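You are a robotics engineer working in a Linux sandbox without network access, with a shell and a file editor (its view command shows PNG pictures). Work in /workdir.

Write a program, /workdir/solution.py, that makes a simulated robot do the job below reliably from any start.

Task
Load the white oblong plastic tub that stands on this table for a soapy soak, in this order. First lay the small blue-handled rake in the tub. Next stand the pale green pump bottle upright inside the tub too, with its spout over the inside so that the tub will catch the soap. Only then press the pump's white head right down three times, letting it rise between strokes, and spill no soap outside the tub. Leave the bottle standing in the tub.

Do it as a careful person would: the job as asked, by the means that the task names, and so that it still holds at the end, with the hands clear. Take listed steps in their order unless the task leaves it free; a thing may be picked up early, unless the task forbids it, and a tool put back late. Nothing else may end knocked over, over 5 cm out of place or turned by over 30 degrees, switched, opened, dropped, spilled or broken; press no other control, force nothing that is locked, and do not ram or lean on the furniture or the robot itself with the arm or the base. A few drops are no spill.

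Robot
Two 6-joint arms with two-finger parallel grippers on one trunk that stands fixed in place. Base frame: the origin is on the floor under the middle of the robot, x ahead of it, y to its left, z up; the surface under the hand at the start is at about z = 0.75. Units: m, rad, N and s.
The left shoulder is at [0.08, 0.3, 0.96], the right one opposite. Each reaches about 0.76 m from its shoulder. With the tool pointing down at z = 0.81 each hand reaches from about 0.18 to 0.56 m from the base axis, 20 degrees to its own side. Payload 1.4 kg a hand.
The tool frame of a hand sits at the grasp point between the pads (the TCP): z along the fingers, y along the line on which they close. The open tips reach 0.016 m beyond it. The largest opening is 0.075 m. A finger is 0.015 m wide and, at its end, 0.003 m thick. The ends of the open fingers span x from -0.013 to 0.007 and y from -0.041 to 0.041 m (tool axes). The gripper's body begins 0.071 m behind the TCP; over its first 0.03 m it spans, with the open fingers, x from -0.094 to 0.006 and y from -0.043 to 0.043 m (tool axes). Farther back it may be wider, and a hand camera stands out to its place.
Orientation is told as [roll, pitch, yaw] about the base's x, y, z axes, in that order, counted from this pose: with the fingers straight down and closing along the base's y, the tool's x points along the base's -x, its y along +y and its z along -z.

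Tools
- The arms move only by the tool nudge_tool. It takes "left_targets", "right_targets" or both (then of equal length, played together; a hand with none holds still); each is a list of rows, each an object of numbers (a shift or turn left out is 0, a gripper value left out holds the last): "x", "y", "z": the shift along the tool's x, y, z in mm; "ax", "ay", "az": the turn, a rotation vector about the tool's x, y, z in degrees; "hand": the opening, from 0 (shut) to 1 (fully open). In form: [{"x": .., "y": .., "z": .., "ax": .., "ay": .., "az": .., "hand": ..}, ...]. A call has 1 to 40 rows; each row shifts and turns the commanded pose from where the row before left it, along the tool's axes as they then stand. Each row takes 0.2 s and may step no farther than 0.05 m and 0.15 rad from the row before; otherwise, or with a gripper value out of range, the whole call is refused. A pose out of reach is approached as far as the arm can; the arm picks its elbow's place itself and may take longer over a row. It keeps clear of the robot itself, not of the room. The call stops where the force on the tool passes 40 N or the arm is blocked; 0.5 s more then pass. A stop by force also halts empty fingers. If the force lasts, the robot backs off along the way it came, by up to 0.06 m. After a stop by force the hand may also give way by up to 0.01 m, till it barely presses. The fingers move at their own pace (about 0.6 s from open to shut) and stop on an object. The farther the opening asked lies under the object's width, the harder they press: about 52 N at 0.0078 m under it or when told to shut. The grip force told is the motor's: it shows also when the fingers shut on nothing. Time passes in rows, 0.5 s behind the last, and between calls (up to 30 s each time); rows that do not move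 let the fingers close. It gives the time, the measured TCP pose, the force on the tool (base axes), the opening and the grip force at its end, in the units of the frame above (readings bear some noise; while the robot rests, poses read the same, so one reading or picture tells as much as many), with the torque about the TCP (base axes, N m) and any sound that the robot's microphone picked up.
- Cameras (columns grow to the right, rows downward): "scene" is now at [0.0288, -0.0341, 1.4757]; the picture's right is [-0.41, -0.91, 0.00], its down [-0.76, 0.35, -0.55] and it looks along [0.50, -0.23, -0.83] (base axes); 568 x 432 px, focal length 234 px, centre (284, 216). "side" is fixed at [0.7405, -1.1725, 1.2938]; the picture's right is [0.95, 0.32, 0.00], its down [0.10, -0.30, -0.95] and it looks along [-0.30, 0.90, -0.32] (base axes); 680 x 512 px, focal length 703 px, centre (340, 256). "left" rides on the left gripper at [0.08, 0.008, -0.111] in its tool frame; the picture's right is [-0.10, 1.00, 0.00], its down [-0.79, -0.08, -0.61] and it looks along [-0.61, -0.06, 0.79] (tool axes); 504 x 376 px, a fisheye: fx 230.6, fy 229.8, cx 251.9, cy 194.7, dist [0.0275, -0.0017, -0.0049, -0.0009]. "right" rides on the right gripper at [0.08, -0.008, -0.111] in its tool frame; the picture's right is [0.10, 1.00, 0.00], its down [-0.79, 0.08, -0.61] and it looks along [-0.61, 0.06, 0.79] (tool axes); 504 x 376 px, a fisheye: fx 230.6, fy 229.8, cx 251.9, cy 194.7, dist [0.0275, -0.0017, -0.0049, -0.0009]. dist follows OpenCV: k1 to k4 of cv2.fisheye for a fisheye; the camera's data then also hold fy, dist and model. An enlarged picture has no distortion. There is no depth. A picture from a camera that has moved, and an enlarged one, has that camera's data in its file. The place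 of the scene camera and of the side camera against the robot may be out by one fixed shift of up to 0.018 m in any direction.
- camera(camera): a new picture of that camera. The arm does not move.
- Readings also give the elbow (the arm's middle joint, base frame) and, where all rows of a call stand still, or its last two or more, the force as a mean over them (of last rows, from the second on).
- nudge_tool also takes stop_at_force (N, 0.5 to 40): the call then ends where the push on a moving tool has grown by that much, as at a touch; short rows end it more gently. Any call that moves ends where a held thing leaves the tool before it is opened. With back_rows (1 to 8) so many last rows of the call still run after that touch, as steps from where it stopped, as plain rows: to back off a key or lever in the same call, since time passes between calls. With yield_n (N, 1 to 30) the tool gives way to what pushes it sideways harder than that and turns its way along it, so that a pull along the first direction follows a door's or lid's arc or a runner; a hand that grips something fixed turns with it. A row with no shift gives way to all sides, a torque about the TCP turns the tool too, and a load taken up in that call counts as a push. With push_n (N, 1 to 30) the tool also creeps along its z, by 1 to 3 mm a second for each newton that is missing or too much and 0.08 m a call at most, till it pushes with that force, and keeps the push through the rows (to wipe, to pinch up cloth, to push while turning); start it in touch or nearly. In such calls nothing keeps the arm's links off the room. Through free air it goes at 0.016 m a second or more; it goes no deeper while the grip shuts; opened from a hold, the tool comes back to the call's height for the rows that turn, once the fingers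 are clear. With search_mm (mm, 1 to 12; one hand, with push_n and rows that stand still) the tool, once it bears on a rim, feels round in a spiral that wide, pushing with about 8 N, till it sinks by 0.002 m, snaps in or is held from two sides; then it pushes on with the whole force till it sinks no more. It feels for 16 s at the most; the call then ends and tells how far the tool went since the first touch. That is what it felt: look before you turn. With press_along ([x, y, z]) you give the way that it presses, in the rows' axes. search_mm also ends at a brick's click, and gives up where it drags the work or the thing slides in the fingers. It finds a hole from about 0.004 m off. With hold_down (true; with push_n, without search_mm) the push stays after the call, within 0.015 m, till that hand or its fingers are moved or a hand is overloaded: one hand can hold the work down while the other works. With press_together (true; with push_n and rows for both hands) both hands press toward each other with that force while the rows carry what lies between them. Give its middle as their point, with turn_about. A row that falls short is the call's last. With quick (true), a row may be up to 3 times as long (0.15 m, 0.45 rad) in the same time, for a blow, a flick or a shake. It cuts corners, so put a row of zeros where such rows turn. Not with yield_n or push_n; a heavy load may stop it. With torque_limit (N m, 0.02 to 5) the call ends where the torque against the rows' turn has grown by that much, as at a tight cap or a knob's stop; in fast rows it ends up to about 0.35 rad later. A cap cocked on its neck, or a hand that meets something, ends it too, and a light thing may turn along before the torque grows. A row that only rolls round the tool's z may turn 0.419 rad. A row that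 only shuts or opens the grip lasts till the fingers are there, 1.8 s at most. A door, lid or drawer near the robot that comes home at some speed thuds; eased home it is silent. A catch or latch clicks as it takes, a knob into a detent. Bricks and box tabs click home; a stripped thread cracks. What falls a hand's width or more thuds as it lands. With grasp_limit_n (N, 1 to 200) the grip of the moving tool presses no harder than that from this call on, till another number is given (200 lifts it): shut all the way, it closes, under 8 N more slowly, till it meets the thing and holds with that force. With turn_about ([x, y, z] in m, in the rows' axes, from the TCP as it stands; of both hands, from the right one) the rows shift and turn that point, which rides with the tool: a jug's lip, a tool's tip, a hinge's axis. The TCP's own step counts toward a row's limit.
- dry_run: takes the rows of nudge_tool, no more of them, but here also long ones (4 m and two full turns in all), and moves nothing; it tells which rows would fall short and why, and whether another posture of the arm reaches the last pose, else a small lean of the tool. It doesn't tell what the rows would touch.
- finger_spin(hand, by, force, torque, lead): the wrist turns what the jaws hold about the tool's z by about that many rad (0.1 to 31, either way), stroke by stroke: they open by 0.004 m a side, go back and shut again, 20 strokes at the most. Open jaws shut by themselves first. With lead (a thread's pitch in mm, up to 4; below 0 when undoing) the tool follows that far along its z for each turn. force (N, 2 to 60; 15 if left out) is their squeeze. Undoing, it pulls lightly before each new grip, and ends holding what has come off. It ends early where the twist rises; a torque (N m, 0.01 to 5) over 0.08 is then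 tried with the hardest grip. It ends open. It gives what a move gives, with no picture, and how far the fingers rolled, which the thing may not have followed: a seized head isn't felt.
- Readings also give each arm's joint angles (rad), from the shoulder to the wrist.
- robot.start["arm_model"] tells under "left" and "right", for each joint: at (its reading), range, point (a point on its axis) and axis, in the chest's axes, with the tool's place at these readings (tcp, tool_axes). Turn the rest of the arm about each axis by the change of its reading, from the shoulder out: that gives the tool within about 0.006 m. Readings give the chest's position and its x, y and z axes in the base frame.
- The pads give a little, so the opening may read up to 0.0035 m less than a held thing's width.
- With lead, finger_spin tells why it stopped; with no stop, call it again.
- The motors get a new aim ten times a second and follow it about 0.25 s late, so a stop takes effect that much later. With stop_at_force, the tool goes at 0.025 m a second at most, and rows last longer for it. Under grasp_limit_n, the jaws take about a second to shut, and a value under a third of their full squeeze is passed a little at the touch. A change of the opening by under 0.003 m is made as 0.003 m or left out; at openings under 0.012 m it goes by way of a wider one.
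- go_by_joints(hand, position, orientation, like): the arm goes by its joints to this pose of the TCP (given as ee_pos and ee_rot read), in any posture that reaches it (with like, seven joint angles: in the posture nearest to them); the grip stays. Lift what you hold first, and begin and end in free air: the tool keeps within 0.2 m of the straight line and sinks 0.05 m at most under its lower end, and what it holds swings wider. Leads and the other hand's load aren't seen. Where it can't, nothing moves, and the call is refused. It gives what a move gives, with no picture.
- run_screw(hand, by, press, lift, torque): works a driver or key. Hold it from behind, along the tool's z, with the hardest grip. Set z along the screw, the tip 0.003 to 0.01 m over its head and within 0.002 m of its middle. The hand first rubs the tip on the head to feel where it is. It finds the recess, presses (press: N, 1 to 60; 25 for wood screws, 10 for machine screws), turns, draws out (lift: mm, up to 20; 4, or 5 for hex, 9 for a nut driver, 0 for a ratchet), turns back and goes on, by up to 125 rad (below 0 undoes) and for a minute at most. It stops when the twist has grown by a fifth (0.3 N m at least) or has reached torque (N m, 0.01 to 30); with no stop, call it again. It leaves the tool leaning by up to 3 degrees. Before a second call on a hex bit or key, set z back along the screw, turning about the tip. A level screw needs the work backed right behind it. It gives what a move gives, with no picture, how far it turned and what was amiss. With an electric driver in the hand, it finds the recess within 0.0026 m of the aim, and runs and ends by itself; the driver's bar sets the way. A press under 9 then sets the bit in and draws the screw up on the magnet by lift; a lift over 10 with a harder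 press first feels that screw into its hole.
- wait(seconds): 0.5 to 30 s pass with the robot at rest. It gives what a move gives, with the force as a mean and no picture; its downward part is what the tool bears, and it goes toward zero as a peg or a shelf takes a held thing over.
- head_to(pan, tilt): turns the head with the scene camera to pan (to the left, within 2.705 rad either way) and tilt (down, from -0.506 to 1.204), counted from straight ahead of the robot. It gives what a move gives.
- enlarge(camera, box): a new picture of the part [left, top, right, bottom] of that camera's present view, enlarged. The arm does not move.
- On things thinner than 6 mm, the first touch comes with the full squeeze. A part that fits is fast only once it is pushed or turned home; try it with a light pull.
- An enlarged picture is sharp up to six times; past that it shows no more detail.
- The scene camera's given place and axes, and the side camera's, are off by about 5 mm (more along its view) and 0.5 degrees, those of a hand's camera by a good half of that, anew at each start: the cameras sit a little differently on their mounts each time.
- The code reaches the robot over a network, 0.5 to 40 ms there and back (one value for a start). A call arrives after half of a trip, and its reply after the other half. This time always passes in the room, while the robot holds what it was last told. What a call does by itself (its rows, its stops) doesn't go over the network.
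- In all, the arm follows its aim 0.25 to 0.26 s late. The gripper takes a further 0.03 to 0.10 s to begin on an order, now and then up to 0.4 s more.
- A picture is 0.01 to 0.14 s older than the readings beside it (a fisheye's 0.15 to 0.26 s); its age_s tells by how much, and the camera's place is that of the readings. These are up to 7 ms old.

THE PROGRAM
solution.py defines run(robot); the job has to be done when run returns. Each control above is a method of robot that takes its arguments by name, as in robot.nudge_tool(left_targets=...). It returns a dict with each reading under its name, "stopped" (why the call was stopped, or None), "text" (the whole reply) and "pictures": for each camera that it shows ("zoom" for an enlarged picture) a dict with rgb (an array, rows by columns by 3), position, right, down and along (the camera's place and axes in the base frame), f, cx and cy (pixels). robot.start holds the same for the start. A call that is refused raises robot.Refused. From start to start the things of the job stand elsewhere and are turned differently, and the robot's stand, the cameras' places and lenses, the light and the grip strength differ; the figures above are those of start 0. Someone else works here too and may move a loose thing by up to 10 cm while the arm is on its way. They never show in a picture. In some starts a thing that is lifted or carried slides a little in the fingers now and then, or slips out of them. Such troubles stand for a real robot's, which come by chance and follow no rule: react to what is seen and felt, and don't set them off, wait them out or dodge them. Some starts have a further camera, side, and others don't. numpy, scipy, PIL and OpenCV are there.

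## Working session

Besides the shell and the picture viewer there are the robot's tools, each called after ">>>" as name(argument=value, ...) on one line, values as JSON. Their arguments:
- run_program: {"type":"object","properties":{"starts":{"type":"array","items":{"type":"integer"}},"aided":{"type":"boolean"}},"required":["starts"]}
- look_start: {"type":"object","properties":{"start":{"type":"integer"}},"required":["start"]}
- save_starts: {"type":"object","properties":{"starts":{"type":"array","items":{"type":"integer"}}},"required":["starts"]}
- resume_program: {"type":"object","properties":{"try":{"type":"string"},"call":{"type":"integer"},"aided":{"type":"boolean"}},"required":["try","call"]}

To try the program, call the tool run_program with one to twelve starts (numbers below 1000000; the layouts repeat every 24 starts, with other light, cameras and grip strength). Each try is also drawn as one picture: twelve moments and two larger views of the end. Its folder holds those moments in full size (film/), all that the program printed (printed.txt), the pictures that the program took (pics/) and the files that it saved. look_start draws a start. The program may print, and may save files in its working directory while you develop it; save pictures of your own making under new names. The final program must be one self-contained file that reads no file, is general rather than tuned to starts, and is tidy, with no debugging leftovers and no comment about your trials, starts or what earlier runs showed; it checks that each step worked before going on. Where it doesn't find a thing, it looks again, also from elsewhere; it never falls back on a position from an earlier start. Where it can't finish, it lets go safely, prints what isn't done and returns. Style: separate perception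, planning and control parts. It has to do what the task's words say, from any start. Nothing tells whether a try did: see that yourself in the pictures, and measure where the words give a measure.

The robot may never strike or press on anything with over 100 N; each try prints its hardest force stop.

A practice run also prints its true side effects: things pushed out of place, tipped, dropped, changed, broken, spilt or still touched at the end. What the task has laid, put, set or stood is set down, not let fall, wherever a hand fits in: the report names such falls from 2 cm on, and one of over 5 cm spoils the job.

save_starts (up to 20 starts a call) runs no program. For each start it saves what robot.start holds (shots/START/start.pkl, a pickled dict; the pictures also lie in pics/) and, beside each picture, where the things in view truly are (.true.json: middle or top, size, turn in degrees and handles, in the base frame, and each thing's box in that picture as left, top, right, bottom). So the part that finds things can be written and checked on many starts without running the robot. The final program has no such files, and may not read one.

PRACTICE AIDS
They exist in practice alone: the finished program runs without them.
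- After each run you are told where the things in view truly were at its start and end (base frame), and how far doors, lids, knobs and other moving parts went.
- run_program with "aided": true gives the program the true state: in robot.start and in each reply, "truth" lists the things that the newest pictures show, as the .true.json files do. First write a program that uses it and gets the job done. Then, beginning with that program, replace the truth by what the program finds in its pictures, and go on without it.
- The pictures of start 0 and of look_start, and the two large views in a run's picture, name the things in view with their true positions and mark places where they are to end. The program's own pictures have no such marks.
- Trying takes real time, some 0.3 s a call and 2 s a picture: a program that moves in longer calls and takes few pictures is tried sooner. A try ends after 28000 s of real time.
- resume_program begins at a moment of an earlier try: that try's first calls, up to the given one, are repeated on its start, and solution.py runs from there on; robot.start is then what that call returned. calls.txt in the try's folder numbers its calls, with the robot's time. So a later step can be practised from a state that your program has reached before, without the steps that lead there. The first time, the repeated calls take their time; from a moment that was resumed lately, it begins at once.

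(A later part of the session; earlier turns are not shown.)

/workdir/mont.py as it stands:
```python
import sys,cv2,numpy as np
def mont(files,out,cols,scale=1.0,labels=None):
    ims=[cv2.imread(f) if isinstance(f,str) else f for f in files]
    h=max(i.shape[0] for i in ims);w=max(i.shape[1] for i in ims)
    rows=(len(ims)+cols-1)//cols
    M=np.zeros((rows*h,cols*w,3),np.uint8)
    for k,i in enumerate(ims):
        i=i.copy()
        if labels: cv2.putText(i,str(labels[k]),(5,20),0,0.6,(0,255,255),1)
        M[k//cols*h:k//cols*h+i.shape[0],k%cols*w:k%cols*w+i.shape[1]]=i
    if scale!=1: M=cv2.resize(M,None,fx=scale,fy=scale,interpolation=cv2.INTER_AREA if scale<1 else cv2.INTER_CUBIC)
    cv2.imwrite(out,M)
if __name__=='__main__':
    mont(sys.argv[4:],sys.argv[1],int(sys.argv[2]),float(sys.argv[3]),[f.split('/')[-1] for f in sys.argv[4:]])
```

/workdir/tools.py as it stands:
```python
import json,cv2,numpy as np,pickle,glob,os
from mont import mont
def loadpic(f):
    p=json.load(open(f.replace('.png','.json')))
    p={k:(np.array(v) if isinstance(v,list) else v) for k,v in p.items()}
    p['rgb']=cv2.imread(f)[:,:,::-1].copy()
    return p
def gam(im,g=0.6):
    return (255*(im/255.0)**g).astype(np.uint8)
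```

>>> run_program(starts=[1,5,8], aided=true)

```text
start 1: the program ran to its end; ended at 92 s after 76 calls; force stops 0; side effects: none; picture: runs/005_start1/film.png
truly, at the start (base frame, m): brush-cleaning rake middle [0.366, 0.2, 0.757], turned -24.0 degrees; soaking tub top [0.442, -0.165, 0.753], turned -124.0 degrees; refill pump bottle middle [0.489, 0.057, 0.813], turned 173.0 degrees; refill bottle's pump middle [0.49, 0.068, 0.909], slid to -0.0 (shut 0.0, open 0.013); soaking tub middle [0.442, -0.165, 0.787], turned -124.0 degrees; sponge middle [0.6, 0.4, 0.766]; old toothbrush middle [0.61, 0.165, 0.758], turned -10.0 degrees; lilac hairbrush middle [0.656, 0.31, 0.764], turned 3.0 degrees; top left table drawer middle [0.456, 0.436, 0.619], slid to 0.0 (shut 0.0, open 0.344); top right table drawer middle [0.456, -0.444, 0.619], slid to 0.0 (shut 0.0, open 0.344); mint hairbrush middle [0.726, -0.348, 0.764], turned 6.0 degrees; plastic cup middle [0.755, 0.4, 0.8], turned -90.0 degrees; flat hair tangle middle [0.767, -0.345, 0.782]; centre table drawer middle [0.456, -0.005, 0.618], slid to 0.0 (shut 0.0, open 0.344); pink hairbrush middle [0.729, -0.468, 0.764], turned -5.0 degrees; hair dryer plug middle [0.628, 0.625, 0.791], turned -90.0 degrees
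truly, at the end (base frame, m): brush-cleaning rake middle [0.366, 0.2, 0.757], turned -24.0 degrees; soaking tub top [0.442, -0.165, 0.753], turned -124.0 degrees; refill pump bottle middle [0.489, 0.057, 0.813], turned 173.0 degrees; refill bottle's pump middle [0.49, 0.068, 0.909], slid to -0.0 (shut 0.0, open 0.013); sponge middle [0.6, 0.4, 0.766]; hair dryer plug middle [0.628, 0.625, 0.791], turned -90.0 degrees; top left table drawer middle [0.456, 0.436, 0.619], slid to 0.0 (shut 0.0, open 0.344); top right table drawer middle [0.456, -0.444, 0.619], slid to 0.0 (shut 0.0, open 0.344); soaking tub middle [0.442, -0.165, 0.787], turned -124.0 degrees
truly, parts that move: refill bottle's pump slides from 0 (shut) to 13 (open) mm: -0 at the start, -0 to -0 on the way, -0 at the end; top left table drawer slides from 0 (shut) to 344 (open) mm: 0 at the start, 0 to 0 on the way, 0 at the end; top right table drawer slides from 0 (shut) to 344 (open) mm: 0 at the start, 0 to 0 on the way, 0 at the end; centre table drawer slides from 0 (shut) to 344 (open) mm: 0 at the start, 0 to 0 on the way, 0 at the end
 0.1 None 43.1
left go [0.38 0.3  0.95] err [-1.   0.9  0.9] [ 0.2 -0.2 -0.4] F [-3.8, -0.6, -0.8] gap 0.075 0.1 None 44.3
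left go [0.38 0.3  0.95] err [-0.9  0.4  0.5] [ 0.   0.  -0.4] F [-2.4, -1.7, -0.6] gap 0.0 43.4 None 45.6
left go [0.38 0.3  0.95] err [-0.9  0.4  0.5] [ 0.   0.  -0.4] F [-2.1, -0.1, -0.6] gap 0.0 43.8 None 46.7
left go [0.38 0.3  0.95] err [-0.7  1.8 -2.1] [0.1 0.6 0.4] F [4.7, -0.1, 1.8] gap 0.075 0.0 None 50.1
left go [0.38 0.3  0.95] err [-0.8  1.7 -2.2] [0.1 0.6 0.4] F [3.4, 0.1, 1.8] gap 0.075 0.0 None 51.2
left go [0.38 0.3  0.95] err [-0.9  1.7 -2.2] [0.1 0.7 0.4] F [1.4, 1.5, -0.3] gap 0.0 41.7 None 52.4
left go [0.38 0.3  0.95] err [-0.9  1.7 -2.2] [0.1 0.7 0.4] F [1.8, 1.2, -0.2] gap 0.0 42.6 None 53.5
left go [0.38 0.3  0.95] err [-1.5 -1.   0.6] [-0.  -0.2 -0.9] F [-4.3, -0.7, -1.2] gap 0.0747 0.1 None 55.5
left go [0.28 0.52 0.98] err [-2.4 -1.6 -2. ] [-0.4  0.6 -0.2] F [-1.2, -1.9, -2.1] gap 0.0747 0.0 None 57.8
right go [ 0.36 -0.3   1.  ] err [-4.6 -0.9 -3.3] [0.1 0.3 0.3] F [-7.2, -0.7, -4.6] gap 0.075 0.1 None 59.9
right go [ 0.36 -0.25  0.97] err [-2.6 -2.5  0.4] [-0.  -0.3 -0.1] F [-4.8, -1.5, -1.4] gap 0.075 0.1 None 61.0
right go [ 0.36 -0.25  0.9 ] err [-0.3 -1.9  4.4] [ 0.1 -0.6 -0.1] F [1.2, 0.0, 1.2] gap 0.075 0.0 None 62.2
right go [ 0.36 -0.25  0.9 ] err [ 0.  -0.2 -1.9] [-0.2  0.6 -0.6] F [3.9, 1.0, 1.0] gap 0.075 0.1 None 65.1
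right go [ 0.36 -0.25  0.9 ] err [ 1.1  1.7 -1.5] [0.  0.5 0.7] F [5.5, -0.1, 0.8] gap 0.075 0.0 None 70.4
right go [ 0.36 -0.25  0.97] err [ 0.8 -1.3  0. ] [-0.2  0.4 -0.6] F [3.9, 0.1, 1.7] gap 0.075 0.1 None 73.6
right go [ 0.36 -0.1   0.97] err [ 0.7 -0.8  1. ] [-0.1 -0.4 -0.3] F [-7.9, -5.4, -3.8] gap 0.075 0.1 None 75.7
right go [ 0.42 -0.05  0.98] err [ 0.   0.1 -4.7] [-0.2  0.7  0. ] F [6.8, 3.5, 2.3] gap 0.075 0.0 None 77.1
right go [0.45 0.05 0.98] err [-3.7 -3.8  2.9] [-0.2  0.4  0.2] F [-7.5, -7.8, -3.8] gap 0.075 0.0 None 78.4
right go [0.42 0.1  0.98] err [ 1.2 -0.7 -5.8] [-0.4  0.8  0.1] F [6.6, 6.6, 1.0] gap 0.075 0.2 None 79.4
right go [ 0.4  -0.    0.98] err [-2.1  1.8  4.5] [ 0.2 -0.3  0.7] F [-9.4, -9.0, -5.5] gap 0.075 0.0 None 82.1
right go [ 0.36 -0.05  0.98] err [-0.1  1.9 -3.5] [-0.3  0.5 -0.1] F [-2.4, -0.8, -2.1] gap 0.075 0.1 None 86.5
right go [ 0.36 -0.3   1.  ] err [ 0.9  1.5 -2.8] [-0.   0.5  0.6] F [2.9, 0.5, -0.3] gap 0.075 0.2 None 90.2
right go [ 0.28 -0.52  0.98] err [-0.2  0.7 -0.2] [ 0.1 -0.   0.5] F [-4.7, 3.9, -3.6] gap 0.075 0.1 None 92.3

start 5: the program ran to its end; ended at 102 s after 82 calls; force stops 0; side effects: none; picture: runs/005_start5/film.png
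truly, at the start (base frame, m): brush-cleaning rake middle [0.449, 0.231, 0.757], turned 88.0 degrees; soaking tub top [0.464, -0.238, 0.753], turned -84.0 degrees; refill pump bottle middle [0.428, 0.054, 0.813], turned 68.0 degrees; refill bottle's pump middle [0.438, 0.05, 0.909], slid to -0.0 (shut 0.0, open 0.013); soaking tub middle [0.464, -0.238, 0.787], turned -84.0 degrees; sponge middle [0.6, 0.35, 0.766]; top left table drawer middle [0.456, 0.386, 0.619], slid to 0.0 (shut 0.0, open 0.344); old toothbrush middle [0.61, 0.115, 0.758], turned -10.0 degrees; lilac hairbrush middle [0.656, 0.26, 0.764], turned 3.0 degrees; top right table drawer middle [0.456, -0.494, 0.619], slid to 0.0 (shut 0.0, open 0.344); hair dryer plug middle [0.628, 0.575, 0.791], turned -90.0 degrees; centre table drawer middle [0.456, -0.055, 0.618], slid to 0.0 (shut 0.0, open 0.344); plastic cup middle [0.755, 0.35, 0.8], turned -90.0 degrees; mint hairbrush middle [0.726, -0.398, 0.764], turned 6.0 degrees; flat hair tangle middle [0.767, -0.395, 0.782]; pink hairbrush middle [0.729, -0.518, 0.764], turned -5.0 degrees
truly, at the end (base frame, m): brush-cleaning rake middle [0.449, 0.231, 0.757], turned 88.0 degrees; soaking tub top [0.464, -0.238, 0.753], turned -84.0 degrees; refill pump bottle middle [0.428, 0.054, 0.813], turned 68.0 degrees; refill bottle's pump middle [0.438, 0.05, 0.909], slid to -0.0 (shut 0.0, open 0.013); soaking tub middle [0.464, -0.238, 0.787], turned -84.0 degrees; hair dryer plug middle [0.628, 0.575, 0.791], turned -90.0 degrees; top right table drawer middle [0.456, -0.494, 0.619], slid to 0.0 (shut 0.0, open 0.344); sponge middle [0.6, 0.35, 0.766]; top left table drawer middle [0.456, 0.386, 0.619], slid to 0.0 (shut 0.0, open 0.344)
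truly, parts that move: refill bottle's pump slides from 0 (shut) to 13 (open) mm: -0 at the start, -0 to -0 on the way, -0 at the end; top left table drawer slides from 0 (shut) to 344 (open) mm: 0 at the start, 0 to 0 on the way, 0 at the end; top right table drawer slides from 0 (shut) to 344 (open) mm: 0 at the start, 0 to 0 on the way, 0 at the end; centre table drawer slides from 0 (shut) to 344 (open) mm: 0 at the start, 0 to 0 on the way, 0 at the end
6
left go [0.38 0.3  0.95] err [ 0.6 -0.4 -1.8] [-0.   0.7 -0.5] F [4.4, 0.9, 0.1] gap 0.0749 0.1 None 50.7
left go [0.38 0.3  0.95] err [ 0.7 -0.2 -1.8] [ 0.   0.7 -0.3] F [2.2, -0.7, 0.4] gap 0.0 33.6 None 51.9
left go [0.38 0.3  0.95] err [ 0.7 -0.2 -1.8] [ 0.   0.7 -0.3] F [2.1, -0.4, -0.5] gap 0.0 33.8 None 53.0
left go [0.38 0.3  0.95] err [-0.3  0.2 -2.2] [0.1 0.9 0.5] F [4.0, 0.8, 0.5] gap 0.0749 0.1 None 58.9
left go [0.38 0.3  0.95] err [-0.3  0.2 -2.3] [0.  1.  0.5] F [3.8, 0.0, 0.7] gap 0.0749 0.0 None 60.0
left go [0.38 0.3  0.95] err [ 0.1  0.1 -2.3] [-0.   0.6  0.5] F [2.8, -0.4, 0.2] gap 0.0 38.7 None 61.6
left go [0.38 0.3  0.95] err [ 0.1  0.1 -2.3] [-0.   0.6  0.5] F [3.1, 1.0, 0.2] gap 0.0 38.5 None 62.7
left go [0.38 0.3  0.95] err [-0.4 -1.2  0.1] [-0.1  0.  -0.8] F [0.6, -1.3, -0.7] gap 0.0749 0.0 None 65.2
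left go [0.28 0.52 0.98] err [-1.2 -0.6 -1.9] [-0.2  1.  -0.5] F [-2.1, -3.4, -4.1] gap 0.0749 0.1 None 67.5
right go [ 0.36 -0.3   1.  ] err [-3.2  0.9 -0.4] [0.6 0.1 0.2] F [-1.6, -0.6, -0.2] gap 0.0749 0.1 None 69.7
right go [ 0.36 -0.25  0.97] err [-2.1 -1.2  0.6] [-0.1 -0.3  0.3] F [-5.0, -1.0, -1.4] gap 0.0749 0.0 None 70.8
right go [ 0.36 -0.25  0.9 ] err [ 1.8 -0.4  3.6] [ 0.  -0.9  0.3] F [0.4, -0.7, 2.4] gap 0.0749 0.1 None 71.9
right go [ 0.36 -0.25  0.9 ] err [-0.2 -0.3 -2.2] [-0.2  0.6 -0.3] F [3.8, 0.4, -0.2] gap 0.0749 0.1 None 74.8
right go [ 0.36 -0.25  0.9 ] err [-0.2  1.2 -1.8] [-0.2  0.5  0.8] F [4.8, 0.1, 0.9] gap 0.0749 0.0 None 80.1
right go [ 0.36 -0.25  0.97] err [ 0.4 -1.6  0.1] [-0.2  0.5 -0.7] F [2.8, -0.7, 1.9] gap 0.0749 0.1 None 83.3
right go [ 0.36 -0.1   0.97] err [-1.1 -2.2  1.9] [ 0.1 -0.4 -0.2] F [-5.5, -4.1, -2.7] gap 0.0749 0.1 None 85.4
right go [ 0.42 -0.05  0.98] err [ 0.4 -1.  -3.5] [-0.5  0.4  0.1] F [1.0, 1.3, 0.1] gap 0.0749 0.1 None 86.7
right go [0.45 0.05 0.98] err [-2.  -2.2  1.8] [0.2 0.3 0.3] F [-6.9, -6.7, -3.6] gap 0.0749 0.1 None 88.1
right go [0.42 0.1  0.98] err [-1.   0.6 -6.2] [-0.5  0.6  0.4] F [2.3, 2.4, 1.2] gap 0.0749 0.0 None 89.0
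right go [ 0.4  -0.    0.98] err [-2.6  0.2  2.7] [ 0.2 -0.6  0.5] F [-5.1, -5.8, -3.2] gap 0.0749 0.1 None 91.7
right go [ 0.36 -0.05  0.98] err [ 0.2  1.8 -3.6] [-0.5  0.  -0. ] F [0.5, 1.1, 0.3] gap 0.0749 0.0 None 96.0
right go [ 0.36 -0.3   1.  ] err [-0.2  1.4 -2.5] [0.2 0.3 0.6] F [-5.2, 0.0, -4.0] gap 0.0749 0.0 None 100.0
right go [ 0.28 -0.52  0.98] err [-0.4  2.   0. ] [-0.  -0.3  0.7] F [-1.1, 3.6, -1.1] gap 0.0749 0.0 None 102.1

start 8: the program ran to its end; ended at 95 s after 76 calls; force stops 0; side effects: none; picture: runs/005_start8/film.png
truly, at the start (base frame, m): brush-cleaning rake middle [0.376, 0.04, 0.757], turned -173.0 degrees; soaking tub top [0.518, -0.177, 0.753], turned 160.0 degrees; refill pump bottle middle [0.54, 0.05, 0.813], turned -60.0 degrees; refill bottle's pump middle [0.53, 0.045, 0.909], slid to -0.0 (shut 0.0, open 0.013); soaking tub middle [0.518, -0.177, 0.787], turned 160.0 degrees; sponge middle [0.65, 0.4, 0.766]; old toothbrush middle [0.66, 0.165, 0.758], turned -10.0 degrees; top left table drawer middle [0.506, 0.436, 0.619], slid to 0.0 (shut 0.0, open 0.344); top right table drawer middle [0.506, -0.444, 0.619], slid to 0.0 (shut 0.0, open 0.344); lilac hairbrush middle [0.706, 0.31, 0.764], turned 3.0 degrees; centre table drawer middle [0.506, -0.005, 0.618], slid to 0.0 (shut 0.0, open 0.344); mint hairbrush middle [0.776, -0.348, 0.764], turned 6.0 degrees; plastic cup middle [0.805, 0.4, 0.8], turned -90.0 degrees; flat hair tangle middle [0.817, -0.345, 0.782]; hair dryer plug middle [0.678, 0.625, 0.791], turned -90.0 degrees; pink hairbrush middle [0.779, -0.468, 0.764], turned -5.0 degrees
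truly, at the end (base frame, m): brush-cleaning rake middle [0.376, 0.04, 0.757], turned -173.0 degrees; soaking tub top [0.518, -0.177, 0.753], turned 160.0 degrees; refill pump bottle middle [0.54, 0.05, 0.813], turned -60.0 degrees; refill bottle's pump middle [0.53, 0.045, 0.909], slid to -0.0 (shut 0.0, open 0.013); top right table drawer middle [0.506, -0.444, 0.619], slid to 0.0 (shut 0.0, open 0.344); top left table drawer middle [0.506, 0.436, 0.619], slid to 0.0 (shut 0.0, open 0.344)
truly, parts that move: refill bottle's pump slides from 0 (shut) to 13 (open) mm: -0 at the start, -0 to -0 on the way, -0 at the end; top left table drawer slides from 0 (shut) to 344 (open) mm: 0 at the start, 0 to 0 on the way, 0 at the end; top right table drawer slides from 0 (shut) to 344 (open) mm: 0 at the start, 0 to 0 on the way, 0 at the end; centre table drawer slides from 0 (shut) to 344 (open) mm: 0 at the start, 0 to 0 on the way, 0 at the end
0.0 None 44.4
left go [0.38 0.3  0.95] err [-2.3 -0.5  1. ] [-0.4 -0.3  0.2] F [-3.9, 0.3, -0.7] gap 0.075 0.0 None 45.5
left go [0.38 0.3  0.95] err [-1.7 -0.4  0.4] [-0.3 -0.2  0. ] F [-0.8, 0.0, -0.3] gap 0.0 45.7 None 46.7
left go [0.38 0.3  0.95] err [-1.6 -0.4  0.4] [-0.3 -0.2  0. ] F [-2.5, 0.8, 0.7] gap 0.0 44.9 None 47.9
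left go [0.38 0.3  0.95] err [ 0.  -0.1 -2.4] [-0.3  0.4 -0.4] F [4.4, 0.3, 1.3] gap 0.075 0.1 None 51.3
left go [0.38 0.3  0.95] err [-0.1 -0.3 -2.5] [-0.3  0.4 -0.4] F [3.6, 0.3, 1.2] gap 0.075 0.0 None 52.4
left go [0.38 0.3  0.95] err [-0.1 -0.4 -2.5] [-0.3  0.4 -0.4] F [2.8, 0.6, -0.5] gap 0.0 45.2 None 53.6
left go [0.38 0.3  0.95] err [-0.1 -0.4 -2.5] [-0.3  0.4 -0.4] F [1.4, 0.6, 1.3] gap 0.0 45.3 None 54.8
left go [0.38 0.3  0.95] err [-1.8  1.2  0.5] [-0.3 -0.1  0.2] F [-1.1, 0.4, 0.5] gap 0.0746 0.0 None 57.0
left go [0.28 0.52 0.98] err [-2.8 -1.8  0.2] [-0.2  0.2  0.1] F [1.0, 0.1, 0.5] gap 0.0746 0.1 None 59.4
right go [ 0.36 -0.3   1.  ] err [-1.8  0.8 -0.2] [ 0.3 -0.  -0.3] F [-4.4, -0.5, -2.4] gap 0.075 0.1 None 61.5
right go [ 0.36 -0.25  0.97] err [-0.5 -1.2  0.1] [ 0.1 -0.6  0.2] F [-3.1, -1.1, -1.8] gap 0.075 0.1 None 62.7
right go [ 0.36 -0.25  0.9 ] err [ 1.5 -0.4  3.1] [ 0.1 -0.8  0.1] F [-0.3, -1.0, 2.6] gap 0.075 0.0 None 63.9
right go [ 0.36 -0.25  0.9 ] err [ 0.4 -0.7 -1.2] [-0.1  0.8 -0.8] F [3.9, 0.7, 0.7] gap 0.075 0.1 None 66.8
right go [ 0.36 -0.25  0.9 ] err [ 0.1  1.1 -2.1] [-0.   0.8  0.8] F [4.4, -0.3, 0.5] gap 0.075 0.1 None 72.2
right go [ 0.36 -0.25  0.97] err [ 0.4 -0.5  0. ] [-0.2  0.3 -0.6] F [3.8, -0.1, 3.2] gap 0.075 0.1 None 75.4
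right go [ 0.36 -0.1   0.97] err [-0.6 -2.4  2.8] [-0.1 -0.4 -0.3] F [-7.1, -6.3, -4.0] gap 0.075 0.1 None 77.6
right go [ 0.42 -0.05  0.98] err [ 2.6 -1.1 -3. ] [-0.7  0.4  0.1] F [1.8, 0.3, 0.4] gap 0.075 0.2 None 79.0
right go [0.45 0.05 0.98] err [-1.8 -2.3  2.5] [-0.2  0.4  0.3] F [-9.1, -8.1, -4.1] gap 0.075 0.0 None 80.5
right go [0.42 0.1  0.98] err [-0.3  1.1 -2.2] [-0.4  0.5  0.1] F [8.2, 7.2, 2.1] gap 0.075 0.0 None 81.5
right go [ 0.4  -0.    0.98] err [-0.8  0.3  4.1] [ 0.3 -0.3  0.6] F [-7.3, -8.2, -5.0] gap 0.075 0.0 None 84.3
right go [ 0.36 -0.05  0.98] err [ 1.   2.3 -3.1] [-0.5  0.3 -0.1] F [6.9, 6.2, 2.7] gap 0.075 0.0 None 88.7
right go [ 0.36 -0.3   1.  ] err [ 0.6  1.  -1.7] [0.3 0.4 0.8] F [4.5, -1.3, 2.0] gap 0.075 0.1 None 92.5
right go [ 0.28 -0.52  0.98] err [0.3 2.7 2.4] [ 0.  -0.3  0.7] F [-3.3, 4.8, -3.5] gap 0.075 0.0 None 94.7
```

```bash
cd /workdir; python3 - <<'E'
from tools import *
L=pickle.load(open('runs/005_start1/log.pkl','rb'))
ims=[gam(l['pic']['rgb'][:,:,::-1],0.7) for l in L if l['tag']=='pose' and l['cam']=='left']
mont(ims,'v/a.png',4,1,range(len(ims)))
ims=[gam(l['pic']['rgb'][:,:,::-1],0.5) for l in L if l['tag']=='grip']
L=pickle.load(open('runs/005_start8/log.pkl','rb'))
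ims+=[gam(l['pic']['rgb'][:,:,::-1],0.5) for l in L if l['tag']=='grip'][:2]
mont(ims,'v/b.png',3,1,range(len(ims)))
E
```

```text
(no output)
```

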